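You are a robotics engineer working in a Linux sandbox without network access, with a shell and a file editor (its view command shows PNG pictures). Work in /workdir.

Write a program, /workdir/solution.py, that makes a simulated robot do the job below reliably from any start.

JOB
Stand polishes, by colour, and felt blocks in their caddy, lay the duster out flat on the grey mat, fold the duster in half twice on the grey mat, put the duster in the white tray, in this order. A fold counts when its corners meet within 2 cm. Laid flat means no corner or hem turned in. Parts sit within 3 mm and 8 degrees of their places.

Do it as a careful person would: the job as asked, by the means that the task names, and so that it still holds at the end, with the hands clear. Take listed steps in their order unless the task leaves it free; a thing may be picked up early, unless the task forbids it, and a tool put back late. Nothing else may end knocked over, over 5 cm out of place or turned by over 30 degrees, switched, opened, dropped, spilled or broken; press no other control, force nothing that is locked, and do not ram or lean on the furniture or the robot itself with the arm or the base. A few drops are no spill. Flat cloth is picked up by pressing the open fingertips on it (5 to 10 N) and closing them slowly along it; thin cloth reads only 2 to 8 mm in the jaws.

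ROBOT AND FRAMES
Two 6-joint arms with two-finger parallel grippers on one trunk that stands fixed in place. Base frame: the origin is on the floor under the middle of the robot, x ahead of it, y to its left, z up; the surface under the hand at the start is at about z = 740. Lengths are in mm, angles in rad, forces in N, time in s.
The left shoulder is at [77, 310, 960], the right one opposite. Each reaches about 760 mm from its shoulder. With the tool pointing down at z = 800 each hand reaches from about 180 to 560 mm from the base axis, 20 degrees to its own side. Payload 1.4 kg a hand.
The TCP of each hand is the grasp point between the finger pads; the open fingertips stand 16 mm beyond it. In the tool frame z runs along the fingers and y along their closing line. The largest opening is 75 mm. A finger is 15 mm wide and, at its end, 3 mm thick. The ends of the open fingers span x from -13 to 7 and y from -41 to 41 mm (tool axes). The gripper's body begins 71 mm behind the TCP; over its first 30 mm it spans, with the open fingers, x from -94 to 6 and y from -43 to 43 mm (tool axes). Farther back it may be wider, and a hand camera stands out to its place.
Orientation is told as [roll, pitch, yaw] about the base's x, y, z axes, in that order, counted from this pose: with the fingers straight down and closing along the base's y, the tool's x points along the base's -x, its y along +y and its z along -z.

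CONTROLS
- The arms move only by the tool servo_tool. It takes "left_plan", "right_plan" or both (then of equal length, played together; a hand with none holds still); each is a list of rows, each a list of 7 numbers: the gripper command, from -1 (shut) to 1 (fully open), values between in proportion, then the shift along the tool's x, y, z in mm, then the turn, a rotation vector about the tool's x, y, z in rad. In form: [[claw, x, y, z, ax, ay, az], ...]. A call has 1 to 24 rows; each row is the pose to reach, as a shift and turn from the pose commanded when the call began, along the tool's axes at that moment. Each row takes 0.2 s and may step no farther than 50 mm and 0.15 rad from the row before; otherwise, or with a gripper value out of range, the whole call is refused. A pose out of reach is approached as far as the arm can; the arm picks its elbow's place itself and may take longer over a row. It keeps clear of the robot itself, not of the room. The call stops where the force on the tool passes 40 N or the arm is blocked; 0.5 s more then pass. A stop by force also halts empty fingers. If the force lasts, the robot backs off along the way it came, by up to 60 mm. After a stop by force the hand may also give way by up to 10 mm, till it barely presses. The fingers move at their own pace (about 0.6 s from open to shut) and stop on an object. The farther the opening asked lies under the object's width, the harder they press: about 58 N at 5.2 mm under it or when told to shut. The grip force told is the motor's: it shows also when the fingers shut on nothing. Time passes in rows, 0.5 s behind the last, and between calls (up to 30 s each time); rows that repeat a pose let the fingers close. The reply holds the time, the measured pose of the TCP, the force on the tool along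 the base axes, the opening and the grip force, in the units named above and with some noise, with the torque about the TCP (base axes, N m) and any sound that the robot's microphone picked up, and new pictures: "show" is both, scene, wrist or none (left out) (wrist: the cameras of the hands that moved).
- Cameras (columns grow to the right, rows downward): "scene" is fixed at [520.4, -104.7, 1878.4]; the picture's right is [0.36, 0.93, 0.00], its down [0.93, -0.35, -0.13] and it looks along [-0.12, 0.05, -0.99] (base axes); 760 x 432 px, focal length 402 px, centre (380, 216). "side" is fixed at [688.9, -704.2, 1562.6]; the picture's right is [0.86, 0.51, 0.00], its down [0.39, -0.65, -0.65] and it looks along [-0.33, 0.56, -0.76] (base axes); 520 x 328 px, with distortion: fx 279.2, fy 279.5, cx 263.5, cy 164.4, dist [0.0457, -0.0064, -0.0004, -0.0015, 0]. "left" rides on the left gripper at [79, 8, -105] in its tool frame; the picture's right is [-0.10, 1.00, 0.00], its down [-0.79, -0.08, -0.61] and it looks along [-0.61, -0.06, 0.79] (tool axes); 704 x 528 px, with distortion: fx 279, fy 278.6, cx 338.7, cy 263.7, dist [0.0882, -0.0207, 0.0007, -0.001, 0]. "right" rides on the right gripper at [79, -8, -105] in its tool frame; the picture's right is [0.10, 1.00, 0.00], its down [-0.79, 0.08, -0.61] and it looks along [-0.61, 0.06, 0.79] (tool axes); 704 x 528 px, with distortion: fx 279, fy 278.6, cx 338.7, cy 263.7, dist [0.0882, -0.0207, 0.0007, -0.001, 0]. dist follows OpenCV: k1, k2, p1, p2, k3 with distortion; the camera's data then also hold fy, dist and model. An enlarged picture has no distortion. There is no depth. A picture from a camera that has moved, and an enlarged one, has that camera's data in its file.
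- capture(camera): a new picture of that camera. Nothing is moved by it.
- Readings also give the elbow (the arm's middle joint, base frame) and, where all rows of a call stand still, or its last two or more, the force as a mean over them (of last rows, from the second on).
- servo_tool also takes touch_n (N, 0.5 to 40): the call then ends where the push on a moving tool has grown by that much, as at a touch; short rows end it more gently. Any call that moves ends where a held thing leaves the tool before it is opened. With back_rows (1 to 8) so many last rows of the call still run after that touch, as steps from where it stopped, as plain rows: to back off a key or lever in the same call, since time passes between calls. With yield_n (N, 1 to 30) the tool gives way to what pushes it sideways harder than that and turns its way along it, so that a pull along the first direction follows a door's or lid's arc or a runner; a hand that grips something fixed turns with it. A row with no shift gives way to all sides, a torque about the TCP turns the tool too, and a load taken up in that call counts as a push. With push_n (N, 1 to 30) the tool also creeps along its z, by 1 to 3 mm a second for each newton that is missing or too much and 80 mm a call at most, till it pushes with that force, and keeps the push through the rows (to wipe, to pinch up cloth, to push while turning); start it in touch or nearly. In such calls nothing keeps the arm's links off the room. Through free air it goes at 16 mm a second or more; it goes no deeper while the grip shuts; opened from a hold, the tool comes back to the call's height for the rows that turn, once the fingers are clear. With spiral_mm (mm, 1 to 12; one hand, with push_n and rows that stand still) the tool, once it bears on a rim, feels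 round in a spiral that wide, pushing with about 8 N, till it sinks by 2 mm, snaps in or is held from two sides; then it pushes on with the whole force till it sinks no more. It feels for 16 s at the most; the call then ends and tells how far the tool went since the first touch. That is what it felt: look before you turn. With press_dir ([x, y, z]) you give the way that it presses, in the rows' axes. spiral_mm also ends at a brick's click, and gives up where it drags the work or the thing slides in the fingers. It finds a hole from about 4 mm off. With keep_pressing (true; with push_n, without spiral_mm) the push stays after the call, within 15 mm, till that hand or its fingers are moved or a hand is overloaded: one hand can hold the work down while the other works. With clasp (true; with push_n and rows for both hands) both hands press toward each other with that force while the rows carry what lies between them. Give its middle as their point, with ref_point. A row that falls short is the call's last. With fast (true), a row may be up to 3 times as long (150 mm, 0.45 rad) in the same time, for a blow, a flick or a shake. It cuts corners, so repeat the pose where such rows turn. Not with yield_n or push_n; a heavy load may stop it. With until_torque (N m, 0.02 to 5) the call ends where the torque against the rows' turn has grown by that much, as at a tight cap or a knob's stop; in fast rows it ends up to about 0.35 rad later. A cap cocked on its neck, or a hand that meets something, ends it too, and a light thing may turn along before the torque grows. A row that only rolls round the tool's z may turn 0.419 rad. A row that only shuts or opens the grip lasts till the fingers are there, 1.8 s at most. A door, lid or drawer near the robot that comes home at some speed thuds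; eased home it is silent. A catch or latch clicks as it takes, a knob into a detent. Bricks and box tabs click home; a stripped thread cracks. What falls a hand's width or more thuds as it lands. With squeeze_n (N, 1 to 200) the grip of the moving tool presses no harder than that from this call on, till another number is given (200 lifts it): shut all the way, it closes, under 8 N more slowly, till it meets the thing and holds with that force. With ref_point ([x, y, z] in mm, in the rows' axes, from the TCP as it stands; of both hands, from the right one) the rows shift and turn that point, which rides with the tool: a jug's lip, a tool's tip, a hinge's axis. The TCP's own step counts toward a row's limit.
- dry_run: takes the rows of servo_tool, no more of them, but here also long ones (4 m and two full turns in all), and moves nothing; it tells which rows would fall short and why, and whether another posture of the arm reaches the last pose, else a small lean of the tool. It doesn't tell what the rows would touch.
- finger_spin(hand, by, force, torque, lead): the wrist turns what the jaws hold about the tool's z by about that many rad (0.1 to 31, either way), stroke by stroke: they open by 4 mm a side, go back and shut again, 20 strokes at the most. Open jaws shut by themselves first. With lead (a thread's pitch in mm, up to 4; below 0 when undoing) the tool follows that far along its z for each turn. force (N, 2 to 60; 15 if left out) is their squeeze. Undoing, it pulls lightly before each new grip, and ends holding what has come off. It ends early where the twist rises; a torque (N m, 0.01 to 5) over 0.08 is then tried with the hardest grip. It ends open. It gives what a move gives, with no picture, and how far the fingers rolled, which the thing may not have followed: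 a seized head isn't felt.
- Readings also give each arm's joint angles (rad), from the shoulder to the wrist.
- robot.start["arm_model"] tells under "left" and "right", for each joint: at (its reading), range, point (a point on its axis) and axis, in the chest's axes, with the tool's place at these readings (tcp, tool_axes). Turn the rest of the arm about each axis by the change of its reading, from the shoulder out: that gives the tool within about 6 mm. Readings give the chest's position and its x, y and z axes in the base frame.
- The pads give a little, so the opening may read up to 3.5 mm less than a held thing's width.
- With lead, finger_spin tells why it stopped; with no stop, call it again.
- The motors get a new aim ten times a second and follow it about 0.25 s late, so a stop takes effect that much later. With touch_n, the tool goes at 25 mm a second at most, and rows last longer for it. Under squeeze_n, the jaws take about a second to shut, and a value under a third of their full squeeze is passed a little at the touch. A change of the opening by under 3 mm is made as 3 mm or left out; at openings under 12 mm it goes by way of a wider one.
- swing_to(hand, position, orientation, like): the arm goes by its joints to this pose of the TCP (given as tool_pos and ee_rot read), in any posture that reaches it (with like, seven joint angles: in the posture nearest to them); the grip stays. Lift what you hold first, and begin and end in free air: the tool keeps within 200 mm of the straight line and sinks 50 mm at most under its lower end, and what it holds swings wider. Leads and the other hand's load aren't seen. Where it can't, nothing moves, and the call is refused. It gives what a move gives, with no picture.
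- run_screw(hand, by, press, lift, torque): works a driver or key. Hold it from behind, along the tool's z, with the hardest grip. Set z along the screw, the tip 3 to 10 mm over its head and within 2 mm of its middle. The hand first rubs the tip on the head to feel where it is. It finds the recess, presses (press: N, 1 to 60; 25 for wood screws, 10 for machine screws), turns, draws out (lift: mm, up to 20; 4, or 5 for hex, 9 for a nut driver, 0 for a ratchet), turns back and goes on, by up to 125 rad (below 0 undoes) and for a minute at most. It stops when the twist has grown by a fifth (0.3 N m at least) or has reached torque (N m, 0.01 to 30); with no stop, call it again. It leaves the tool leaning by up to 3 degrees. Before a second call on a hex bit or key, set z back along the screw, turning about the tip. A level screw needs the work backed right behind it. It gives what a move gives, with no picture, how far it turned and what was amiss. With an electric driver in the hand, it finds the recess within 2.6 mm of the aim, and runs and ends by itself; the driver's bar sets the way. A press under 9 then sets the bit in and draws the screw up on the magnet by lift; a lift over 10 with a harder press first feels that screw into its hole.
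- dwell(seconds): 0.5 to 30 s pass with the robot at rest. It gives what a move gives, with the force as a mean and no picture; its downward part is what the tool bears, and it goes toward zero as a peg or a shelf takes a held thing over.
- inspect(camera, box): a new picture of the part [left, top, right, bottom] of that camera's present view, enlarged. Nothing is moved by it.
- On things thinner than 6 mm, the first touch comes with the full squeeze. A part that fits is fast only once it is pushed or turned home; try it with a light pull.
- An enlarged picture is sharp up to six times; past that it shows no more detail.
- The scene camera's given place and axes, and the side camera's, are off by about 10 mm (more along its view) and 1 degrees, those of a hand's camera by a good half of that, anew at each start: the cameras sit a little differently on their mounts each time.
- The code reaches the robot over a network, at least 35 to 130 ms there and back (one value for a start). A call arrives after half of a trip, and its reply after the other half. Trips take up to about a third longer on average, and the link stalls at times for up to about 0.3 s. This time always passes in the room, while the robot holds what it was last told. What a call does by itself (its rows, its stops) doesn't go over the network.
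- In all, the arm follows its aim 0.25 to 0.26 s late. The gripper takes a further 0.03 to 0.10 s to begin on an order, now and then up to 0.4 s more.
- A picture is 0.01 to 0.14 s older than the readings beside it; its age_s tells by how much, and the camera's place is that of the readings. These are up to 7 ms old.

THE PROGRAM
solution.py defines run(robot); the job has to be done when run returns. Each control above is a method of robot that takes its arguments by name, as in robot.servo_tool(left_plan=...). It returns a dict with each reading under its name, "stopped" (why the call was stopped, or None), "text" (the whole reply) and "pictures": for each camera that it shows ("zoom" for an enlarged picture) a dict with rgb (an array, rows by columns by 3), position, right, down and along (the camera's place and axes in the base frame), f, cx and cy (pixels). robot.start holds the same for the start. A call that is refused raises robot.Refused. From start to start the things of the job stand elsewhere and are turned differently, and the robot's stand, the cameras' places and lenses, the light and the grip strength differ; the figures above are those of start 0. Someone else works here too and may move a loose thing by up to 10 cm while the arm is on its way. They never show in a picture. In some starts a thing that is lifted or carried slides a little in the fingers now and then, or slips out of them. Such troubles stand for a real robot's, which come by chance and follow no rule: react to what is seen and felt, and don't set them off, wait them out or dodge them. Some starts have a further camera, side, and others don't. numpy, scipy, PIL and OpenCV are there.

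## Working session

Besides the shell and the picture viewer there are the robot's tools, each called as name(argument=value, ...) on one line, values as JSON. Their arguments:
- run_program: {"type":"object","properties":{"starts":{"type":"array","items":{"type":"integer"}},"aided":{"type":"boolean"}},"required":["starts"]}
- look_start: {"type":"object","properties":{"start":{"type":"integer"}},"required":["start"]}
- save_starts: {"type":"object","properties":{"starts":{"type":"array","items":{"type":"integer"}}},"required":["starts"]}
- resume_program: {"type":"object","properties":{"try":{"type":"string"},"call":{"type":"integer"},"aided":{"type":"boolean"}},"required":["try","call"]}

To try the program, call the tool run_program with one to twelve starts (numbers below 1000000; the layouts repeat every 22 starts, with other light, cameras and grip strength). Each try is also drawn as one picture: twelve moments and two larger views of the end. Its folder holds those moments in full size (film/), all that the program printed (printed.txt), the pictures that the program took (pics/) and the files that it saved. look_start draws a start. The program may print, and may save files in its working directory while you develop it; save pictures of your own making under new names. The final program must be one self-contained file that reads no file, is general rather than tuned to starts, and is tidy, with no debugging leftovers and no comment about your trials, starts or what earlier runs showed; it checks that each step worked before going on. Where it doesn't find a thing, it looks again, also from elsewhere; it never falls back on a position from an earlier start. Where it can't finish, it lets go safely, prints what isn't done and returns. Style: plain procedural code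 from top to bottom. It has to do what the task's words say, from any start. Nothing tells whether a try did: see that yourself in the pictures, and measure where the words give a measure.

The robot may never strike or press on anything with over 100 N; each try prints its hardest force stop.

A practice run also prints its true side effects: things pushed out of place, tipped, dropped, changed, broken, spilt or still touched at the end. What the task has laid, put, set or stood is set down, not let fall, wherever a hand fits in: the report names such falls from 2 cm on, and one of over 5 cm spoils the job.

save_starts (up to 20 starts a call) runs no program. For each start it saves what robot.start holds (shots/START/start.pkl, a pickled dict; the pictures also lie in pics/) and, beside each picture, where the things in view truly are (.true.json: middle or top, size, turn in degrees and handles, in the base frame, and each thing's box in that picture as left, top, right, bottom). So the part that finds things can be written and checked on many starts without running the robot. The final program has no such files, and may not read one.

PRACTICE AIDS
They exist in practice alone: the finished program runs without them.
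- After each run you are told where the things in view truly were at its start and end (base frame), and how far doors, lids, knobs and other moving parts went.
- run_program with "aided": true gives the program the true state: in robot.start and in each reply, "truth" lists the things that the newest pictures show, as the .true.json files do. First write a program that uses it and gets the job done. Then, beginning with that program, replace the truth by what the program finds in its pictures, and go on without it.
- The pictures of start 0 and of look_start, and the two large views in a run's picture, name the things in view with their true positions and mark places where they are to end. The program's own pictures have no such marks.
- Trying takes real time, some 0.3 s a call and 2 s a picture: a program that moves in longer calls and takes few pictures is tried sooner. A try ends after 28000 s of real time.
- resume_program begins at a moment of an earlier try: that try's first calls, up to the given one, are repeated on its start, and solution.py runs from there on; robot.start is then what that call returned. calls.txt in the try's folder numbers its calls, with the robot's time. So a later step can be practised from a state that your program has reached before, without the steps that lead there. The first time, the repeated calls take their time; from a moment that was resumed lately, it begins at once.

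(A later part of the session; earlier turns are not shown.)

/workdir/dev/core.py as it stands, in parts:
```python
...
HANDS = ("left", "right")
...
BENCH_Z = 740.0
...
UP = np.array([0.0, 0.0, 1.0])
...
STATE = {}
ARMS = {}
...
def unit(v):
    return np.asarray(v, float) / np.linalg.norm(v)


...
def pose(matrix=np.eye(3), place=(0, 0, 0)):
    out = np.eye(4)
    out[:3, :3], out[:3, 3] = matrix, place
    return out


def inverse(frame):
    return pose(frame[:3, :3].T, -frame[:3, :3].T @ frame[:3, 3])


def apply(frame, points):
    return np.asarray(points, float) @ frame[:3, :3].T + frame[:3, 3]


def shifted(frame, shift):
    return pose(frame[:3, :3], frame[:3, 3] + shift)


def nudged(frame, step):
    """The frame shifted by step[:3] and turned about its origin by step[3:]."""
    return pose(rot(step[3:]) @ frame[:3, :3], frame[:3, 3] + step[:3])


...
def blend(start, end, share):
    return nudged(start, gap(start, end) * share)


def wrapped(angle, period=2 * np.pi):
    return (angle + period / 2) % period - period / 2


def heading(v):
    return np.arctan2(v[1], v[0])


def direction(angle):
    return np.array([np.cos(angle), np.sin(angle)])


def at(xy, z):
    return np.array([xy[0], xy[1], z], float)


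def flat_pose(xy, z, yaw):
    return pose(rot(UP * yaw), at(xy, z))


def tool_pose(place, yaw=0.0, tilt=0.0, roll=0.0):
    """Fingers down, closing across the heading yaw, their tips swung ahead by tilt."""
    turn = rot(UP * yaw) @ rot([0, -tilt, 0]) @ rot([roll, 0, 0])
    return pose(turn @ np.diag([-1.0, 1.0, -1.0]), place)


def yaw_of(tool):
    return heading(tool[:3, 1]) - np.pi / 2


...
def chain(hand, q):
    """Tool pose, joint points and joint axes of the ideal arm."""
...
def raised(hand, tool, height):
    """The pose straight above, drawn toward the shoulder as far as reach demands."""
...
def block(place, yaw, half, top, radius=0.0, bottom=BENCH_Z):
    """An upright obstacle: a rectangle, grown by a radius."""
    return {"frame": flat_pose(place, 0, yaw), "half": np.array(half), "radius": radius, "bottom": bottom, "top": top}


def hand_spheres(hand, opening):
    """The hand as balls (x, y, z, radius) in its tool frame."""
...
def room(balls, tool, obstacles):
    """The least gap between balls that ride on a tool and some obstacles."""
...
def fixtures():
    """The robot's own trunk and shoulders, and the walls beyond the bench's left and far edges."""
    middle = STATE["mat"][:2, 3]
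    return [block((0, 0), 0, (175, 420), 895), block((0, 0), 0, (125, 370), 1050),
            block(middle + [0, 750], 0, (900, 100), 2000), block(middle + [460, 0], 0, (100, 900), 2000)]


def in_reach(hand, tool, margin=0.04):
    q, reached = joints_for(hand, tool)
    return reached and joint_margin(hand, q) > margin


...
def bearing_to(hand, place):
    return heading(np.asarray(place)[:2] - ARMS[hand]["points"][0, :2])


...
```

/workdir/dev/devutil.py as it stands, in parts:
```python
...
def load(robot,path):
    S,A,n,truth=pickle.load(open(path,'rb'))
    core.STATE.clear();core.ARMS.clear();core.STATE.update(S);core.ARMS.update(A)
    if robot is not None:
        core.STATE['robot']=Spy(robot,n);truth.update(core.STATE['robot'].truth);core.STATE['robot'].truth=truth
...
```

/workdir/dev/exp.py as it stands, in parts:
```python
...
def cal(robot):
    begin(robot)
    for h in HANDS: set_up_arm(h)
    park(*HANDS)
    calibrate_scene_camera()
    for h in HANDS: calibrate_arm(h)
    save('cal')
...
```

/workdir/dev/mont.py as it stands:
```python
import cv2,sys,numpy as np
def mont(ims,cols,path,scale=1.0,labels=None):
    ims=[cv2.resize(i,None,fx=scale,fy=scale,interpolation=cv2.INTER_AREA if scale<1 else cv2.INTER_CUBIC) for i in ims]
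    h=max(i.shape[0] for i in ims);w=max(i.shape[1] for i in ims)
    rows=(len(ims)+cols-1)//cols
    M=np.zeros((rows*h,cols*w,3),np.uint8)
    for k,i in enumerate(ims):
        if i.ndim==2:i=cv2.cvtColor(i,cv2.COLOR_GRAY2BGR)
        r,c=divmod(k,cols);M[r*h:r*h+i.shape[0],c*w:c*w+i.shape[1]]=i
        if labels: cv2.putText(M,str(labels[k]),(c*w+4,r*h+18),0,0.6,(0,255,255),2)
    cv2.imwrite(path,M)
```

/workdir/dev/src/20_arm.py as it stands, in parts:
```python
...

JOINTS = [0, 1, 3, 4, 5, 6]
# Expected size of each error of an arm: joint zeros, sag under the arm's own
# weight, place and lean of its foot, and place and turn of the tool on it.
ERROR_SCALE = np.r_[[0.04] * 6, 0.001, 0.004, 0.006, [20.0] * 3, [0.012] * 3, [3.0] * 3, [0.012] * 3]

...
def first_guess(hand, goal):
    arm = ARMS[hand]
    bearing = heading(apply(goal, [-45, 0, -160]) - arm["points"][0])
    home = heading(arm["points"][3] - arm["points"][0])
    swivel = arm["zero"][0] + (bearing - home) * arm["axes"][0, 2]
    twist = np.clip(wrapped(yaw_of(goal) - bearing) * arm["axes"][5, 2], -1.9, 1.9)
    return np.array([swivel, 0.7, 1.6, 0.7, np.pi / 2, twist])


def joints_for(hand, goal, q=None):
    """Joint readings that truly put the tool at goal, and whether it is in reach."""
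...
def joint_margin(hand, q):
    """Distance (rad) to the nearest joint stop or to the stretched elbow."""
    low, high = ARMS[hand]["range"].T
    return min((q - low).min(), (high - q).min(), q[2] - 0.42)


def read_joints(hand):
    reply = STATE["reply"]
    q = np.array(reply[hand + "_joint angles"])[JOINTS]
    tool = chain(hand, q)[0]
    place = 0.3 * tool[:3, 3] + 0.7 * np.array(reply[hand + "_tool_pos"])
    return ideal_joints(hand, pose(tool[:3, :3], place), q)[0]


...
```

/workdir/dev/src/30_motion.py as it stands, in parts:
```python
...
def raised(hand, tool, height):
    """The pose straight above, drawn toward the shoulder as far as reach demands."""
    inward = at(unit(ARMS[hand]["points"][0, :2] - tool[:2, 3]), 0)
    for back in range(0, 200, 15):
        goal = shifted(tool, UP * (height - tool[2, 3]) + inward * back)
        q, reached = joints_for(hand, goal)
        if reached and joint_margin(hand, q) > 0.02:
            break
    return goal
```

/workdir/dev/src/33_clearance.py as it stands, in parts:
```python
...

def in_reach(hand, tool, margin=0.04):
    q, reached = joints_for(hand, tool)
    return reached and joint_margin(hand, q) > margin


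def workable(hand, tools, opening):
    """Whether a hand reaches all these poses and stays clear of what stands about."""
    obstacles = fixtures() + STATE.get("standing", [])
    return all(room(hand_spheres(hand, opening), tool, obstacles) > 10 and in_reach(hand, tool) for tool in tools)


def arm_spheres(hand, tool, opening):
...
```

View /workdir/out/a.png

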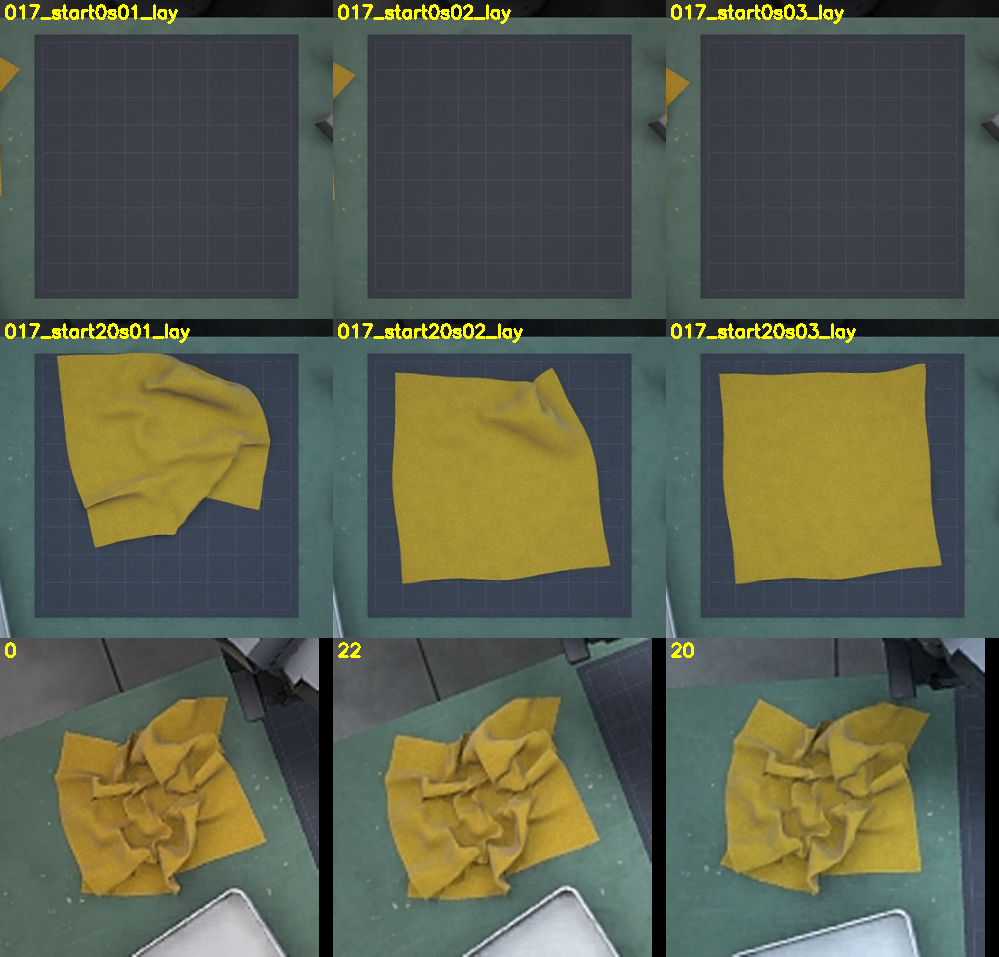

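```bash
cd /workdir; python3 - <<'P'
import json,glob
t=json.load(open(glob.glob('shots/3/pics/*scene.true.json')[0]))
for k,v in t.items():
    if isinstance(v,list):
        for x in v: print(x)
    else: print(k,v)
P
ls shots/3 shots/3/pics runs/003_start3/pics; cat dev/an.py; cat dev/src/50_calibration.py | sed -n 1,153p
```

```text
time_s 0.0
{'name': 'polish caddy', 'centre': [589.0, 420.0, 757.0], 'size': [238.0, 72.0, 34.0], 'yaw': 112.0, 'tilt': 0, 'foot_top_z': [740.0, 774.0], 'box': [376, 313, 455, 369]}
{'name': 'coarse polish', 'centre': [455.0, 392.0, 786.0], 'size': [34.0, 34.0, 93.0], 'yaw': -70.0, 'tilt': 0, 'foot_top_z': [740.0, 833.0], 'box': [433, 298, 447, 311]}
{'name': 'medium polish', 'centre': [458.0, 278.0, 787.0], 'size': [34.0, 34.0, 93.0], 'yaw': 126.0, 'tilt': 4, 'foot_top_z': [739.0, 835.0], 'box': [407, 272, 420, 285]}
{'name': 'fine polish', 'centre': [385.0, 570.0, 786.0], 'size': [34.0, 34.0, 93.0], 'yaw': -64.0, 'tilt': 0, 'foot_top_z': [740.0, 833.0], 'box': [487, 323, 506, 339]}
{'name': 'felt block', 'centre': [318.0, 472.0, 772.0], 'size': [22.0, 42.0, 65.0], 'yaw': 108.0, 'tilt': 0, 'foot_top_z': [740.0, 805.0], 'box': [480, 284, 497, 301]}
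{'name': 'felt block', 'centre': [353.0, 387.0, 772.0], 'size': [22.0, 42.0, 65.0], 'yaw': -59.0, 'tilt': 0, 'foot_top_z': [740.0, 805.0], 'box': [454, 273, 468, 288]}
{'name': 'duster', 'centre': [388.0, -279.0, 740.0], 'corners': [[533.0, -125.0, 742.0], [237.0, -125.0, 720.0], [238.0, -426.0, 728.0], [538.0, -427.0, 741.0]], 'top_z': 743.0, 'own_corners': [[237.0, -125.0, 720.0], [238.0, -426.0, 728.0], [538.0, -427.0, 741.0], [533.0, -125.0, 742.0]], 'lies_open': 1.0, 'box': [253, 89, 354, 205]}
{'name': 'grey mat', 'top': [475.0, 70.0, 742.0], 'size': [380.0, 380.0], 'yaw': -90.0}
{'name': 'white tray', 'top': [687.0, -272.0, 744.0], 'size': [200.0, 200.0], 'yaw': -82.0}
runs/003_start3/pics:
000_left.json
000_left.png
000_right.json
000_right.png
000_scene.json
000_scene.png
000_side.json
000_side.png
001_zoom.json
001_zoom.png
002_zoom.json
002_zoom.png
003_zoom.json
003_zoom.png
005_left.json
005_left.png
007_zoom.json
007_zoom.png
008_left.json
008_left.png

shots/3:
pics
start.pkl

shots/3/pics:
000_left.json
000_left.png
000_left.true.json
000_right.json
000_right.png
000_right.true.json
000_scene.json
000_scene.png
000_scene.true.json
000_side.json
000_side.png
000_side.true.json
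from e2 import *
import glob,json
from PIL import Image
def loadview(f):
    j=json.load(open(f[:-4]+'.json'));v=dict(j,rgb=np.array(Image.open(f).convert('RGB')));v['pose']=STATE['scene']['pose'];return v
if __name__=='__main__':
  for s in (1,3,9,16,7):
    load(None,'../runs/041_start%d/laid.pkl'%s);m=STATE['mat'][:2,3]
    for f in sorted(glob.glob('../runs/041_start%d/pics/*zoom.png'%s))[::-1]:
        v=loadview(f)
        if 'f' not in v: print(v.keys());break
        o=cloth_outline(v,m-200,m+200)
        if o is not None and area_of(o)>86000: break
    d=describe_cloth(o);print(s,cloth_text(d))
    for k in range(4):
        sd=d['sides'][k];u=unit(sd[-1]-sd[0]);a=(sd-sd[0])@u;n=(sd-sd[0])@[u[1],-u[0]]
        print('   ',k,np.round([np.median(n[np.abs(a-t*a[-1])<5]) for t in np.linspace(.1,.9,9)]))
# ---------------------------------------------------------------- calibration

# Where the very ends of the open fingers show, in the tool frame.
TIP_MARK = np.array([7.0, 39.4, 16.0])


def mat_lines():
    """Points, directions and normals along the mat's edges and along its grid lines."""
    edges, grid = [], []
    for turn in (rot(UP * k * np.pi / 2) for k in range(4)):
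        edges += [[turn @ [MAT_HALF, a, 0], turn[:, 1], turn[:, 0]] for a in np.arange(-176, 177, 8)]
        grid += [[turn @ [g, a + part, 0], turn[:, 1], turn[:, 0]] for g in np.arange(20, 141, GRID_PITCH)
                 for a in np.arange(-180, 180, GRID_PITCH) for part in (10, 20, 30)]
    mat = STATE["mat"]
    return [(apply(mat, lines[:, 0]), lines[:, 1] @ mat[:3, :3].T, lines[:, 2] @ mat[:3, :3].T)
            for lines in (np.array(edges), np.array(grid))]


def search_mat(view, low, high, yaws):
    """The best place and turn of the mat's square in a view, and how well it matches."""
    step, half = 4.0, MAT_HALF + 28
    points = plan_grid(np.array(low) - half, np.array(high) + half, MAT_Z, step)
    plan, seen = from_above(view, greenness(log_colours(view)), points)
    seen &= clear_of_gripper(view, project(view, points))
    low_green, high_green = np.percentile(plan[seen], [15, 70])
    plan = (np.clip((plan - low_green) / max(high_green - low_green, 0.1), 0, 1) - 0.5) * seen
    offsets = plan_grid((-half, -half), (half + 1, half + 1), 0, step)
    best = (-np.inf,)
    for yaw in yaws:
        depth = np.abs(offsets @ rot(UP * yaw))[..., :2].max(-1) - MAT_HALF
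        pattern = np.sign(depth) * (np.abs(depth) < 20) - 0.1 * (depth < -20)
        match = cv2.matchTemplate(plan.astype(np.float32), pattern.astype(np.float32), cv2.TM_CCORR)
        row, column = np.unravel_index(match.argmax(), match.shape)
        score = 2 * match.max() / np.abs(pattern).sum()
        if score > best[0]:
            best = (score, flat_pose(points[row, column, :2] + half, MAT_Z, yaw))
    return best


def fit_to_mat(view, reach, prior):
    """Refit a view's pose to the mat; gives the fit's firmness, or None if it is poor."""
    logs = log_colours(view)
    green, light = greenness(logs), logs.mean(-1)
    edges, grid = mat_lines()

    def seek(within):
        findings = [(find_edges(view, green, *edges, within), 0.06)]
        if within < 8:
            findings.append((find_edges(view, light, *grid, within, ridge=True), 0.025))
        return strong(findings)

    stages = [(r, r / 2.5) for r in (24, 14, 9, 6, 4, 2.5, 2) if r <= reach]
    miss, hessian = fit_camera(view, seek, stages, np.array(prior))
    good = np.abs(miss) < 1
    return hessian if good.sum() > 110 and good.mean() > 0.7 else None


def calibrate_scene_camera():
    """Find the mat, which fixes the frame, and fit the scene camera's pose to it."""
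    for _ in range(3):
        picture = STATE["robot"].capture(camera="scene")["pictures"]["scene"]
        STATE["scene"] = dict(picture, pose=camera_pose(picture))
        score, STATE["mat"] = search_mat(STATE["scene"], (280, -350), (680, 450), np.radians(np.arange(-44, 45, 2)))
        middle = STATE["mat"][:2, 3]
        view = scene_view(middle - 205, middle + 205)
        if score > 0.3 and fit_to_mat(view, 14, [10, 10, 15, 0.02, 0.02, 0.02]) is not None:
            STATE["scene"]["pose"] = view["pose"]
            return
        travel({hand: tool_pose([150, SIDE[hand] * 480, 1000], SIDE[hand] * 0.9) for hand in HANDS})
    raise Unfinished("the grey mat was not found")


def finger_tips(views):
    """Pixels of the two open fingers' ends, from the mean of views with differing backgrounds."""
    light = np.log(np.mean([view["rgb"].mean(-1) for view in views], axis=0) + 4)
    tips = []
    for side in (1, -1):
        guess = project(views[0], TIP_MARK * [1, side, 1], ARMS[views[0]["hand"]]["told_mount"])
        left, top = np.round(guess).astype(int) - 30
        patch = cv2.resize(light[top:top + 60, left:left + 60], None, fx=4, fy=4, interpolation=cv2.INTER_CUBIC)
        dark = patch < (np.percentile(patch, 3) + np.median(patch[:60])) / 2
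        labels = cv2.connectedComponents(dark.astype(np.uint8))[1]
        bottom = labels[-1][labels[-1] > 0]
        if not len(bottom):
            return None
        rows, columns = np.nonzero(labels == np.bincount(bottom).argmax())
        end = rows < rows.min() + 10
        tips.append([left + (columns[end].mean() + 0.5) / 4 - 0.5, top + rows.min() / 4 - 0.5])
    return np.array(tips)


def fit_mount(hand, views):
    """Find where the hand's camera really sits relative to the fingers."""
    arm, tips = ARMS[hand], finger_tips(views)
    if tips is not None:
        marks = [TIP_MARK, TIP_MARK * [1, -1, 1]]
        prior = np.array([4, 4, 4, 0.006, 0.006, 0.006])
        fit = least_squares(lambda s: np.r_[
            (project(views[0], marks, nudged(arm["told_mount"], s)) - tips).ravel() / 0.5, s / prior], np.zeros(6))
        if fit.cost < 15:
            arm["mount"] = nudged(arm["told_mount"], fit.x)


def fit_arm(hand):
    """Fit the arm's errors to all sightings of its camera's true pose."""
    arm = ARMS[hand]

    def residuals(scaled):
        misses = [s["weight"] @ gap(s["pose"], true_pose(hand, s["joints"], scaled * ERROR_SCALE, s["torques"])
                                    @ arm["mount"]) for s in arm["sightings"]]
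        return np.r_[np.concatenate([m / (1 + m @ m / 40) ** 0.25 for m in misses]), scaled]

    arm["errors"] = least_squares(residuals, arm["errors"] / ERROR_SCALE, max_nfev=12).x * ERROR_SCALE


def add_sighting(view, hessian):
    """Keep a view's fitted pose as evidence of its arm's errors."""
    spread = np.linalg.inv(hessian) + np.diag(np.array([0.7, 0.7, 0.7, 0.003, 0.003, 0.003]) ** 2)
    ARMS[view["hand"]]["sightings"].append({
        "pose": view["pose"], "joints": view["joints"], "torques": weight_torques(view["hand"], view["joints"]),
        "weight": np.linalg.cholesky(np.linalg.inv(spread)).T})


def calibrate_arm(hand):
    """Look at the mat from a spread of postures and fit the arm's errors."""
    arm, side, middle = ARMS[hand], SIDE[hand], STATE["mat"][:2, 3]
    views = []
    for ahead, aside, height, turn, tilt in [
            (-80, 60, 945, 0.5, 0.0), (-120, 100, 900, 1.0, 0.0), (-110, -60, 860, 0.9, -0.1),
            (-10, -70, 860, -0.5, 0.3), (90, 0, 880, 0.0, 0.5), (70, 70, 870, 1.0, 0.3),
            (0, 40, 830, -0.9, 0.1), (-90, 40, 840, -0.2, 0.2), (-40, 80, 930, 0.4, 0.3)]:
        place = at(middle + [ahead, side * aside], height)
        yaw = heading(place - arm["points"][0]) + side * turn
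        travel({hand: raised(hand, tool_pose(place, yaw, tilt), height)})
        STATE["reply"] = STATE["robot"].dwell(seconds=0.5)
        view = hand_view(hand)
        views.append(view)
        if len(arm["sightings"]) < 2:
            yaws = yaw_of(STATE["mat"]) + np.radians(np.arange(-8, 9, 2))
            view["pose"] = STATE["mat"] @ inverse(search_mat(view, middle - 90, middle + 90, yaws)[1]) @ view["pose"]
            hessian = fit_to_mat(view, 24, [30, 30, 20, 0.08, 0.08, 0.08])
        else:
            hessian = fit_to_mat(view, 14, [8, 8, 8, 0.03, 0.03, 0.03])
        if hessian is not None:
            add_sighting(view, hessian)
            fit_arm(hand)
    if len(arm["sightings"]) < 4:
        raise Unfinished(f"the {hand} hand's camera could not make out the mat")
    fit_mount(hand, views)
    fit_arm(hand)
    park(hand)
```

View /workdir/runs/003_start3/pics/001_zoom.png

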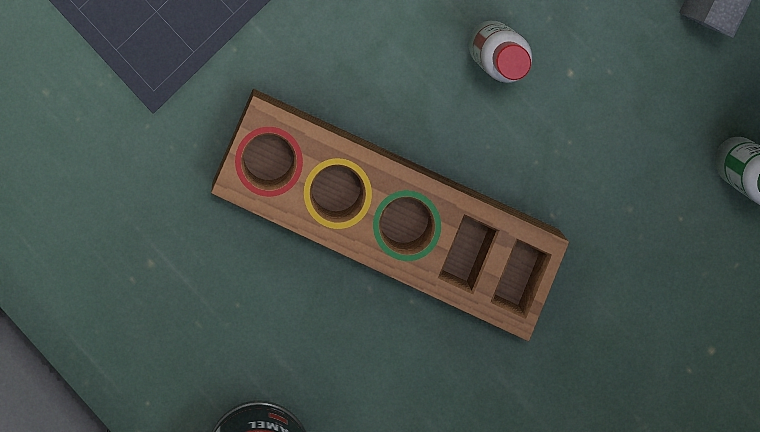

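```bash
cd /workdir; cat > dev/lay.py <<'P'
import json,glob,numpy as np
def things(s):
    out={}
    for f in sorted(glob.glob('/workdir/shots/%d/pics/*.true.json'%s),key=lambda f:'scene' not in f):
        t=json.load(open(f));seen={}
        for x in [x for k in t.values() if isinstance(k,list) for x in k if isinstance(x,dict)]:
            n=x['name'];n=n+'2' if n in seen else n;seen[n]=1
            if 'scene' in f or (n not in out and 'felt' not in n): out[n]=x
    return out
if __name__=='__main__':
  for s in range(22):
    T=things(s);c=T['polish caddy']
    print(s,'mat',[int(v) for v in T['grey mat']['top'][:2]],'caddy',[int(v) for v in c['centre'][:2]],int(c['yaw']),c['size'],' '.join('%s(%d,%d%s%s)'%(n[0:2],*T[n]['centre'][:2],',%d°'%T[n]['yaw'] if 'felt' in n else '',' t%d'%T[n]['tilt'] if T[n]['tilt'] else '') for n in T if 'polish' in n and 'caddy' not in n or 'felt' in n))
P
python3 dev/lay.py; python3 - <<'P'
import sys; sys.path.insert(0,'/workdir/dev')
from lay import *
print({json.dumps(x['size']) for s in range(40) for n,x in things(s).items() if 'size' in x})
P
```

```text
0 mat [475, -30] caddy [556, 348] 83 [238.0, 72.0, 34.0] co(439,284) me(328,224) fi(454,396) fe(388,392,153°) fe(422,205,134°)
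1 mat [475, -30] caddy [568, 323] -109 [238.0, 72.0, 34.0] co(425,316) me(385,208) fi(366,272) fe(437,439,-112°) fe(294,265,75°)
2 mat [425, 120] caddy [528, 469] -79 [238.0, 72.0, 34.0] co(329,467) me(348,402) fi(424,612) fe(352,632,163°) fe(259,403,5°)
3 mat [475, 70] caddy [589, 420] 112 [238.0, 72.0, 34.0] co(455,392) me(458,278 t4) fi(385,570) fe(318,472,108°) fe(353,387,-59°)
4 mat [425, 20] caddy [496, 389] -81 [238.0, 72.0, 34.0] co(300,326) me(386,318) fi(346,387) fe(290,466,-96°) fe(268,257,26°)
5 mat [425, 170] caddy [496, 501] -97 [238.0, 72.0, 34.0] co(398,559) me(373,433) fi(336,500) fe(281,608,-58°) fe(265,412,-84°)
6 mat [475, 20] caddy [581, 400] -66 [238.0, 72.0, 34.0] co(392,336) me(459,255) fi(301,363) fe(372,416,16°) fe(301,259,-130°)
7 mat [475, 120] caddy [581, 479] -109 [238.0, 72.0, 34.0] co(408,454) me(449,345) fi(425,568) fe(321,576,9°) fe(315,399,22°)
8 mat [425, 20] caddy [497, 359] 98 [238.0, 72.0, 34.0] co(328,359) me(319,235) fi(359,516) fe(269,418,-112°) fe(320,301,-92°)
9 mat [425, 70] caddy [543, 451] -108 [238.0, 72.0, 34.0] co(373,373) me(405,307) fi(308,565) fe(340,494,58°) fe(278,361,131°)
10 mat [425, 170] caddy [523, 510] 108 [238.0, 72.0, 34.0] co(406,521) me(302,413) fi(270,577) fe(363,642,42°) fe(380,422,-103°)
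11 mat [475, -30] caddy [552, 415] 69 [238.0, 72.0, 34.0] co(384,261) me(501,232) fi(396,328) fe(312,366,100°) fe(329,229,177°)
12 mat [475, 70] caddy [548, 407] -71 [238.0, 72.0, 34.0] co(391,434) me(425,336) fi(349,525) fe(331,448,-45°) fe(317,318,-69°)
13 mat [475, 120] caddy [567, 471] -22 [238.0, 72.0, 34.0] co(391,424) me(312,363) fi(367,517) fe(309,620,-163°) fe(398,362,-94°)
14 mat [425, 20] caddy [530, 410] -67 [238.0, 72.0, 34.0] co(292,392) me(372,267) fi(409,440) fe(311,461,-90°) fe(391,322,77°)
15 mat [425, 20] caddy [541, 361] 87 [238.0, 72.0, 34.0] co(432,414) me(353,265) fi(367,396) fe(357,524,155°) fe(280,295,79°)
16 mat [425, 20] caddy [532, 384] -87 [238.0, 72.0, 34.0] co(416,338) me(412,267) fi(465,550) fe(344,400,-5°) fe(249,352,44°)
17 mat [475, 170] caddy [547, 505] -78 [238.0, 72.0, 34.0] co(371,515) me(374,378) fi(378,587) fe(310,519,-108°) fe(445,428,-136°)
18 mat [475, 20] caddy [598, 387] -85 [238.0, 72.0, 34.0] co(466,411) me(405,300) fi(352,486) fe(362,367,119°) fe(344,255,-66°)
19 mat [475, 70] caddy [536, 440] -100 [238.0, 72.0, 34.0] co(416,419) me(410,290) fi(418,546) fe(356,362,137°) fe(311,279,-159° t3)
20 mat [475, 70] caddy [510, 441] 81 [238.0, 72.0, 34.0] co(333,326) me(416,314) fi(377,472) fe(301,494,177°) fe(365,392,-94°)
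21 mat [475, 70] caddy [594, 418] -104 [238.0, 72.0, 34.0] co(464,419) me(420,329) fi(451,487) fe(331,392,52°) fe(325,323,74°)
{'[238.0, 72.0, 34.0]', '[200.0, 200.0]', '[210.0, 210.0, 25.0]', '[380.0, 380.0]', '[34.0, 34.0, 93.0]', '[22.0, 42.0, 65.0]'}
```

```bash
cd /workdir/dev; sed -n 95,146p src/40_camera.py; cat > /tmp/v.py <<'P'
import sys; sys.path.insert(0,'/workdir/dev')
from mont import *
fs=['/workdir/runs/003_start3/pics/%s.png'%n for n in ('002_zoom','007_zoom','008_left','005_left')]
mont([cv2.imread(f) for f in fs],2,'/workdir/out/a.png',.8)
P
python3 /tmp/v.py
```

```text
    """
    pixels = project(view, points)
    keep = clear_of_gripper(view, pixels)
    points, pixels = points[keep], pixels[keep]
    tangent = project(view, points + along[keep]) - pixels
    tangent /= np.linalg.norm(tangent, axis=1, keepdims=True) + 1e-9
    normal = np.c_[-tangent[:, 1], tangent[:, 0]]
    normal *= np.sign((normal * (project(view, points + toward[keep]) - pixels)).sum(1))[:, None]
    offsets = np.arange(-reach - 2.5, reach + 2.6, 0.5)
    line = pixels[:, None] + offsets[None, :, None] * normal[:, None]
    profile = np.mean([sample(image, line + k * tangent[:, None]) for k in (-2.5, -1.2, 0, 1.2, 2.5)], axis=0)
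    if ridge:
        before, after = profile[:, :-10], profile[:, 10:]
        response = profile[:, 5:-5] - 0.5 * np.maximum(before, after) - 0.25 * (before + after)
    else:
        response = profile[:, 8:-2] - profile[:, 2:-8]
    best = response[:, 1:-1].argmax(1) + 1
    a, b, c = (response[np.arange(len(best)), best + k] for k in (-1, 0, 1))
    offset = offsets[5:-5][best] + 0.25 * np.clip((a - c) / np.minimum(a - 2 * b + c, -1e-9), -1, 1)
    return points, pixels + offset[:, None] * normal, normal, b


def robust_fit(residuals, start, prior, scale):
    """Gauss-Newton fit of a step vector; prior is its expected size about zero."""
    step = np.array(start, float)
    for _ in range(4):
        miss = residuals(step)
        nudges = np.diag(prior * 1e-3)
        jacobian = np.stack([(residuals(step + n) - miss) / n.sum() for n in nudges], 1)
        weights = 1 / (scale * (1 + (miss / scale) ** 2)) ** 2
        hessian = jacobian.T @ (jacobian * weights[:, None]) + np.diag(prior ** -2.0)
        step -= np.linalg.solve(hessian, jacobian.T @ (weights * miss) + step / prior ** 2)
    return step, residuals(step), hessian


def fit_camera(view, seek, stages, prior):
    """Refit a view's pose to lines of known place; gives the misses and the fit's firmness."""
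    start, step = view["pose"], np.zeros(6)
    for reach, scale in stages:
        points, found, normals = seek(reach)
        step, miss, hessian = robust_fit(
            lambda s: ((project(view, points, nudged(start, s)) - found) * normals).sum(1), step, prior, scale)
        view["pose"] = nudged(start, step)
    return miss, hessian


def strong(findings):
    """Join results of find_edges, each with its least strength."""
    kept = [[part[found[3] > least] for part in found[:3]] for found, least in findings]
    return [np.concatenate(parts) for parts in zip(*kept)]
```

View /workdir/out/a.png

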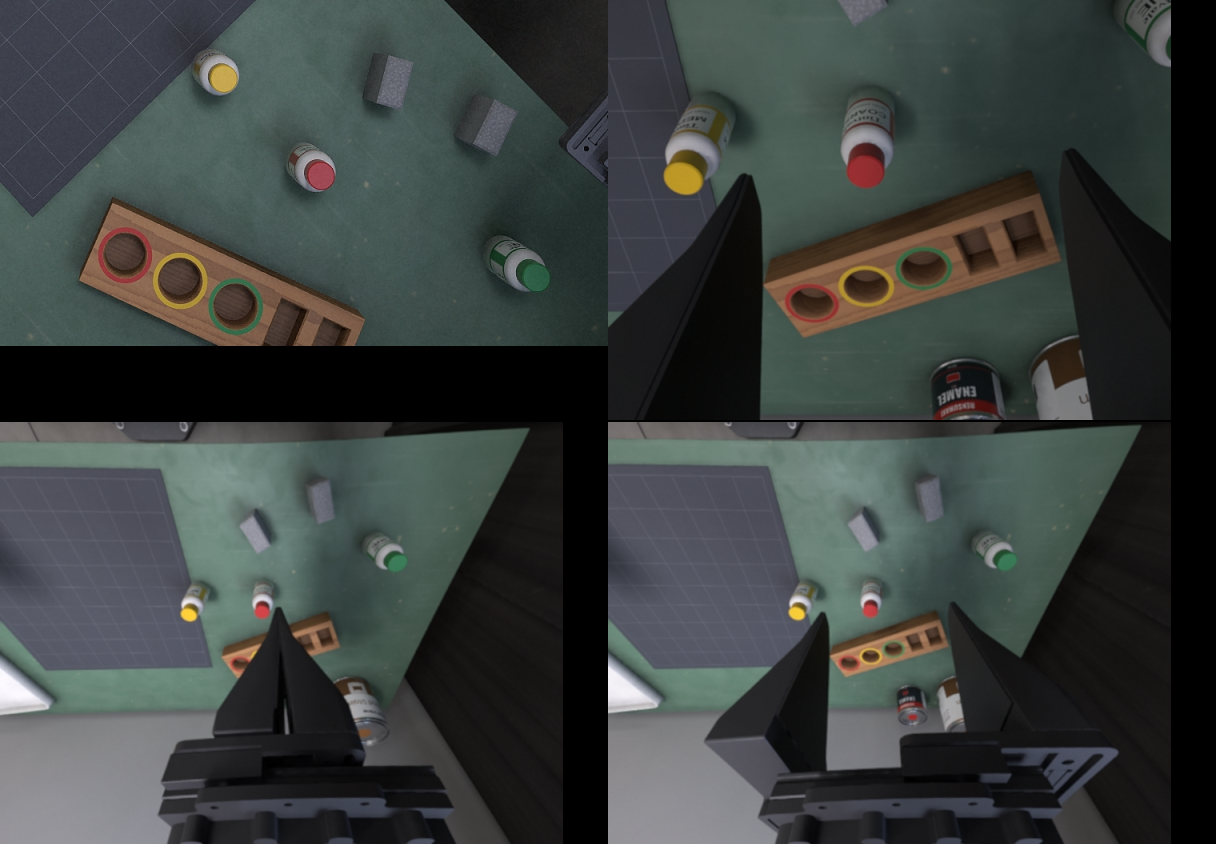

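```bash
cd /workdir/dev; cat > src/62_parts_planning.py <<'P'
# ---------------------------------------------------------------- planning how to move a part

GRIP_TILTS = (0.4, 0.5, 0.3, 0.6, 0.2, 0.7, 0.1, 0.8, 0.0, -0.15, -0.3)


def part_blocks(part):
    """A part as obstacles."""
    frame = part["frame"]
    if frame[2, 2] < 0.9:
        middle = apply(frame, [0, 0, part_height(part) / 2])
        return [block(middle, heading(frame[:3, 2]), (part_height(part) / 2 - 15, 0), middle[2] + 22, 22)]
    place, yaw, foot = frame[:2, 3], heading(frame[:3, 0]), frame[2, 3]
    if part["kind"] == "felt":
        return [block(place, yaw, FELT_SIZE[:2] / 2, foot + FELT_SIZE[2])]
    top = apply(frame, [0, 0, BOTTLE_HEIGHT])
    return [block(place, 0, (0, 0), foot + SHOULDER_Z + 4, BOTTLE_RADIUS), block(top, 0, (0, 0), top[2], CAP_RADIUS)]


def caddy_block(caddy):
    return block(caddy[:2, 3], heading(caddy[:3, 0]), CADDY_SIZE[:2] / 2, BENCH_Z + CADDY_SIZE[2])


def part_balls(part):
    """A part as balls (x, y, z, radius) in its own frame."""
    if part["kind"] == "felt":
        return np.array([(x, y, z, 6) for x in (-6, 6) for y in (-16, 0, 16) for z in (5, 25, 45)], float)
    rim = [(*12 * direction(angle), 5, 6) for angle in np.arange(8) * np.pi / 4]
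    return np.array(rim + [(0, 0, z, BOTTLE_RADIUS + 1) for z in (20, 40, 60)])


def grip_kinds(part):
    """Ways to hold a standing part: its width in the jaws, and the headings that go with it."""
    if part["kind"] == "felt":
        return [(FELT_SIZE[0], np.radians([90, -90])), (FELT_SIZE[1], np.radians([0, 180]))]
    return [(2 * CAP_RADIUS, np.radians(np.arange(0, 360, 15)))]


def gripping(part, frame, turn, tilt):
    """The tool pose that holds a part which stands at a frame."""
    depth = 12 if part["kind"] == "felt" else 1
    return frame @ tool_pose([0, 0, part_height(part) - depth], turn, tilt)


def best_grip(part, frame, turns, tilt, opening, rise, obstacles):
    """The roomiest grip on a part at a frame from which the hand can also rise; (merit, tool) or None."""
    balls, choices = hand_spheres("left", opening), []
    for turn in turns:
        tool = gripping(part, frame, turn, tilt)
        twist = abs(wrapped(yaw_of(tool) - bearing_to("left", tool[:3, 3])))
        free = min(room(balls, shifted(tool, UP * up), obstacles) for up in (0, rise))
        if twist < 2.1 and free > 1:
            choices.append((min(free, 16) - 3 * twist, tool))
    for merit, tool in sorted(choices, key=lambda choice: -choice[0]):
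        if in_reach("left", shifted(tool, UP * rise), 0.06) and in_reach("left", tool, 0.06):
            return merit, tool
    return None


def plan_move(part, goal, obstacles):
    """How best to take a standing part and stand it at a goal; or None."""
    best = None
    for (span, turns), tilt in itertools.product(grip_kinds(part), GRIP_TILTS):
        put = best_grip(part, goal, turns, tilt, span + 8, 42, obstacles)
        take = put and best_grip(part, part["frame"], turns, tilt, span + 22, 50, obstacles)
        if take:
            merit = min(put[0], take[0]) + 0.3 * (put[0] + take[0]) - 6 * abs(tilt - 0.4)
            if best is None or merit > best["merit"]:
                best = {"merit": merit, "take": take[1], "put": put[1], "span": span, "tilt": tilt}
    return best


def turning_path(hand, start, end):
    """Poses in a straight line whose heading turns the way that the wrist can."""
    twists = [wrapped(yaw_of(tool) - bearing_to(hand, tool[:3, 3])) for tool in (start, end)]
    swing = twists[1] - twists[0] + wrapped(bearing_to(hand, end[:3, 3]) - bearing_to(hand, start[:3, 3]))
    unswung = nudged(end, np.r_[0, 0, 0, -UP * swing])
    count = int(max(np.linalg.norm(end[:3, 3] - start[:3, 3]) / 15, abs(swing) / 0.1, 1))
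    return [nudged(blend(start, unswung, share), np.r_[0, 0, 0, UP * swing * share])
            for share in np.linspace(0, 1, count + 1)[1:]]


def route(hand, start, end, balls, obstacles):
    """The lowest way up, across and down that stays in reach and clear of obstacles; or None."""
    lowest = max(start[2, 3], end[2, 3])
    ends = min(room(balls, start, obstacles), room(balls, end, obstacles))
    for margin, rise in itertools.product((10, 5, 1), range(0, 181, 15)):
        stops = [start, raised(hand, start, lowest + rise), raised(hand, end, lowest + rise), end]
        legs = [turning_path(hand, a, b) for a, b in zip(stops, stops[1:])]
        least = (min(margin, ends - 1), min(margin, ends - 1) if rise == 0 else margin, min(margin, ends - 1))
        if all(room(balls, tool, obstacles) > need for leg, need in zip(legs, least) for tool in leg):
            path = [tool for leg in legs for tool in (*leg[2:-1:3], leg[-1])]
            if all(in_reach(hand, tool, 0.0) for tool in path):
                return path
    return None
P
cat > src/58_parts_models.py <<'P'
# ---------------------------------------------------------------- the parts and their caddy

COLOURS = ("red", "yellow", "green")
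BOTTLE_RADIUS = 17.0
BOTTLE_HEIGHT = 93.0
SHOULDER_Z = 66.0
CAP_RADIUS = 11.5
FELT_SIZE = np.array([22.0, 42.0, 65.0])
CADDY_SIZE = np.array([238.0, 72.0, 34.0])
SEAT_Z = 4.0
# Where the holes and slots lie along the caddy.
SEATS = {"red": -92.0, "yellow": -40.0, "green": 12.0, "inner slot": 58.0, "outer slot": 98.0}


def part_height(part):
    return FELT_SIZE[2] if part["kind"] == "felt" else BOTTLE_HEIGHT


def seat_frame(caddy, seat):
    return caddy @ pose(place=[SEATS[seat], 0, SEAT_Z])
P
python3 build.py; cat build.py; cat > /tmp/t.py <<'P'
import sys,time; sys.path.insert(0,'/workdir/dev')
from exp import *
from lay import things
load(None,'/workdir/runs/047_start17/cal.pkl')
KIND={'coarse polish':'red','medium polish':'yellow','fine polish':'green','felt block':'felt','felt block2':'felt'}
for s in range(22):
    T=things(s);STATE['mat']=flat_pose(T['grey mat']['top'][:2],742,0)
    c=T['polish caddy'];caddy=flat_pose(c['centre'][:2],740,np.radians(c['yaw']))
    parts=[{'kind':KIND[n],'frame':flat_pose(T[n]['centre'][:2],740,np.radians(T[n]['yaw']))} for n in KIND]
    free=list(SEATS);txt=[];t0=time.time();todo=list(parts)
    while todo:
        opts=[]
        for p in todo:
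            ob=fixtures()+[caddy_block(caddy)]+[b for o in parts if o is not p for b in part_blocks(o)]
            for seat in ([p['kind']] if p['kind']!='felt' else [f for f in free if 'slot' in f][:1]):
                pl=plan_move(p,seat_frame(caddy,seat),ob)
                if pl: opts.append((pl['merit']+(6 if p['kind']=='felt' else 0)-(6 if p['kind']=='green' else 0),p,seat,pl,ob))
        if not opts: txt.append('STUCK '+str([p['kind'] for p in todo]));break
        _,p,seat,pl,ob=max(opts,key=lambda o:o[0])
        hold=inverse(pl['take'])@p['frame'];pb=part_balls(p);balls=np.vstack([hand_spheres('left',pl['span']),np.c_[apply(hold,pb[:,:3]),pb[:,3]]])
        r=route('left',shifted(pl['take'],UP*12),shifted(pl['put'],UP*40),balls,ob)
        txt.append('%s t%.1f m%d %s'%(p['kind'][0]+('w' if pl['span']>30 else ''),pl['tilt'],pl['merit'],'z%d'%(max(t[2,3] for t in r)-pl['take'][2,3]) if r else 'NOROUTE'))
        p['frame']=seat_frame(caddy,seat);free.remove(seat);todo=[o for o in todo if o is not p]
    print(s,' | '.join(txt),'%.0fs'%(time.time()-t0),flush=True)
P
python3 /tmp/t.py
```

```text
import glob
src=''.join(open(f).read() for f in sorted(glob.glob('/workdir/dev/src/*.py')))
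open('/workdir/dev/core.py','w').write(src.rstrip()+'\n')
0 r t0.4 m25 z44 | y t0.4 m24 z44 | g t0.4 m24 z44 | STUCK ['felt', 'felt'] 53s
1 y t0.5 m24 z44 | r t0.6 m23 z104 | f t0.8 m12 z44 | g t0.5 m23 z89 | fw t0.8 m7 z44 64s
2 y t0.4 m25 z44 | r t0.4 m24 z44 | f t0.8 m13 z104 | g t0.4 m23 z119 | STUCK ['felt'] 63s
3 y t0.6 m23 z44 | r t0.6 m21 z74 | f t0.8 m13 z44 | g t0.5 m22 z89 | STUCK ['felt'] 82s
4 y t0.4 m25 z44 | r t0.2 m23 z104 | f t0.8 m13 z104 | g t0.4 m23 z44 | fw t-0.1 m3 z44 27s
5 y t0.4 m25 z44 | r t0.5 m24 z44 | g t0.5 m23 z44 | fw t0.8 m8 z44 | fw t0.8 m8 z89 43s
6 r t0.4 m25 z44 | y t0.4 m24 z44 | f t0.8 m11 z44 | g t0.5 m21 z44 | STUCK ['felt'] 73s
7 y t0.7 m23 z44 | r t0.8 m21 z104 | g t0.5 m24 z44 | fw t0.8 m9 z44 | fw t-0.1 m1 z44 72s
8 r t0.3 m24 z44 | y t0.3 m23 z44 | f t0.8 m12 z44 | g t0.4 m24 z89 | fw t0.4 m6 z89 28s
9 y t0.5 m24 z44 | r t0.6 m24 z119 | g t0.5 m24 z44 | fw t0.6 m9 z44 | fw t0.8 m8 z119 61s
Still running in the background as job /tmp/bash_jobs.1000/f55de48cf9c3 (pid 7334).
```

```bash
kill -- -$(cat /tmp/bash_jobs.1000/f55de48cf9c3/pid); cd /workdir/dev; cat > /tmp/t2.py <<'P'
import sys,time; sys.path.insert(0,'/workdir/dev')
from exp import *
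np.set_printoptions(precision=3)
load(None,'/workdir/runs/047_start17/cal.pkl')
for h in HANDS:
    T,P,A=chain(h,np.array([0,0,0,0,np.pi/2,0]));print(T);print(np.c_[P,A]);print(ARMS[h]['range'].T)
    T,P,A=chain(h,np.array([0,.7,1.6,.7,np.pi/2,0]));print(apply(inverse(T),P))
t=time.time()
for i in range(20): in_reach('left',tool_pose([450,300,800],0,.3))
print((time.time()-t)/20);t=time.time()
for i in range(20): in_reach('left',tool_pose([750,300,800],0,.3))
print((time.time()-t)/20)
P
python3 /tmp/t2.py
```

```text
[[   1.       0.       0.      63.972]
 [  -0.       1.      -0.     300.079]
 [  -0.       0.       1.    1709.181]
 [   0.       0.       0.       1.   ]]
[[  59.9    300.     919.       0.       0.      -1.   ]
 [  79.912  300.033  959.9      0.       1.       0.   ]
 [  79.915  299.997 1223.87     0.       1.      -0.   ]
 [  19.895  299.944 1468.881    0.       1.      -0.   ]
 [ -19.586  299.969 1542.867   -1.       0.       0.   ]
 [  19.957  300.017 1578.191    0.       0.      -1.   ]]
[[-2.583 -1.536  0.035 -1.536  0.035 -2.059]
 [ 3.019  2.059  3.054  1.536  3.107  2.059]]
[[ 382.101   -0.086 -175.483]
 [ 356.517   -0.056 -213.15 ]
 [ 159.674   -0.119 -389.027]
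 [ -44.074   -0.167 -240.301]
 [ -83.555   -0.138 -166.316]
 [ -44.013   -0.082 -130.991]]
[[   1.      -0.      -0.      63.928]
 [   0.       1.      -0.    -300.03 ]
 [   0.       0.       1.    1709.28 ]
 [   0.       0.       0.       1.   ]]
[[  59.9   -300.     919.       0.       0.       1.   ]
 [  79.911 -300.02   959.9      0.       1.       0.   ]
 [  79.901 -299.991 1223.935    0.       1.      -0.   ]
 [  19.94  -299.929 1468.95     0.       1.      -0.   ]
 [ -19.56  -300.039 1542.969    1.      -0.       0.   ]
 [  19.899 -299.998 1578.253   -0.      -0.       1.   ]]
[[-2.583 -1.536  0.035 -1.536  0.035 -2.059]
 [ 3.019  2.059  3.054  1.536  3.107  2.059]]
[[ 382.167   -0.009 -175.539]
 [ 356.581   -0.027 -213.203]
 [ 159.68     0.02  -389.114]
 [ -44.01     0.102 -240.326]
 [ -83.504   -0.004 -166.303]
 [ -44.041    0.035 -131.022]]
0.013563549518585205
0.08262689113616943
```

```bash
cd /workdir/dev; python3 - <<'P'
import re
f='src/33_clearance.py';s=open(f).read()
s=s.replace('''def in_reach(hand, tool, margin=0.04):
    q, reached = joints_for(hand, tool)
    return reached and joint_margin(hand, q) > margin


''','')
open(f,'w').write(s)
f='src/20_arm.py';s=open(f).read()
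s=s.replace('''def read_joints(hand):''','''def in_reach(hand, tool, margin=0.04):
    wrist = apply(tool, WRIST) - ARMS[hand]["points"][0]
    radial = at(unit(wrist[:2]), 0)
    last_link = unit(radial * (tool[:3, 2] @ radial) + UP * tool[2, 2])
    if np.linalg.norm(wrist - 74 * last_link - 20 * radial - 41 * UP) > 540:
        return False
    q, reached = joints_for(hand, tool)
    return reached and joint_margin(hand, q) > margin


def read_joints(hand):''')
s=s.replace('apply(goal, [-45, 0, -160])','apply(goal, WRIST)').replace('JOINTS = [0, 1, 3, 4, 5, 6]\n','JOINTS = [0, 1, 3, 4, 5, 6]\n# Where the last two joints cross, in the tool frame.\nWRIST = np.array([-44.0, 0.0, -166.0])\n')
open(f,'w').write(s)
f='src/30_motion.py';s=open(f).read()
s=s.replace('''        q, reached = joints_for(hand, goal)
        if reached and joint_margin(hand, q) > 0.02:
            break''','''        if in_reach(hand, goal, 0.02):
            break''')
open(f,'w').write(s)
f='src/62_parts_planning.py';s=open(f).read()
s=s.replace('depth = 12 if','depth = 5 if')
open(f,'w').write(s)
P
python3 build.py; sed -i 's/for s in range(22):/for s in range(int(sys.argv[1]),22,2):/' /tmp/t.py; export OMP_NUM_THREADS=1; (timeout 500 python3 /tmp/t.py 0 > /tmp/o0 & timeout 500 python3 /tmp/t.py 1 > /tmp/o1; wait); sort -n /tmp/o0 /tmp/o1
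```

```text
0 f t0.4 m20 z104 | r t0.4 m25 z44 | y t0.4 m24 z44 | g t0.4 m24 z44 | f t0.4 m5 z89 63s
1 f t0.4 m21 z44 | y t0.5 m24 z44 | r t0.6 m23 z104 | fw t0.8 m12 z119 | g t0.5 m23 z89 61s
2 f t0.4 m22 z104 | y t0.4 m25 z44 | r t0.4 m24 z44 | g t0.4 m23 z119 | f t0.4 m6 z89 60s
3 f t0.5 m22 z104 | y t0.6 m23 z44 | r t0.6 m21 z74 | g t0.5 m22 z89 | STUCK ['felt'] 35s
4 f t0.4 m21 z104 | y t0.4 m25 z44 | r t0.2 m23 z104 | g t0.4 m23 z44 | f t0.4 m5 z44 35s
5 f t0.4 m20 z104 | y t0.4 m25 z44 | r t0.5 m24 z44 | fw t0.7 m17 z44 | g t0.5 m23 z44 47s
6 r t0.4 m25 z44 | y t0.4 m24 z44 | f t0.5 m18 z44 | g t0.5 m21 z44 | f t0.6 m0 z44 47s
7 f t0.4 m19 z44 | y t0.7 m23 z89 | r t0.8 m21 z104 | g t0.5 m24 z44 | fw t-0.1 m10 z44 29s
8 f t0.4 m21 z44 | r t0.3 m24 z44 | y t0.3 m23 z44 | fw t0.4 m16 z89 | g t0.4 m24 z89 37s
9 f t0.4 m19 z44 | y t0.5 m24 z89 | r t0.6 m24 z119 | fw t0.7 m17 z89 | g t0.5 m24 z44 59s
10 f t0.4 m21 z89 | r t0.4 m25 z44 | y t0.4 m22 z44 | g t0.4 m24 z89 | f t0.4 m4 z44 65s
11 y t0.4 m25 z44 | r t0.5 m23 z44 | f t0.5 m18 z119 | g t0.4 m25 z104 | STUCK ['felt'] 45s
12 y t0.4 m25 z44 | f t0.8 m18 z119 | r t0.4 m24 z44 | g t0.4 m24 z104 | STUCK ['felt'] 59s
13 fw t0.8 m20 z44 | r t0.4 m25 z44 | y t0.4 m22 z89 | g t0.5 m24 z119 | STUCK ['felt'] 38s
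14 y t0.4 m25 z89 | f t0.4 m21 z44 | r t0.4 m22 z119 | g t0.4 m24 z89 | f t0.4 m5 z89 53s
15 f t0.4 m21 z44 | r t0.4 m25 z44 | y t0.4 m24 z44 | g t0.4 m24 z44 | STUCK ['felt'] 59s
16 f t0.4 m20 z104 | y t0.4 m25 z89 | r t0.4 m24 z104 | g t0.4 m23 z119 | f t0.4 m-1 z44 55s
17 f t0.4 m20 z119 | y t0.5 m24 z89 | r t0.5 m22 z44 | g t0.5 m22 z89 | f t0.4 m6 z44 52s
19 f t0.4 m20 z44 | y t0.4 m25 z89 | r t0.5 m24 z104 | fw t0.1 m12 z44 | g t0.5 m23 z89 60s
```

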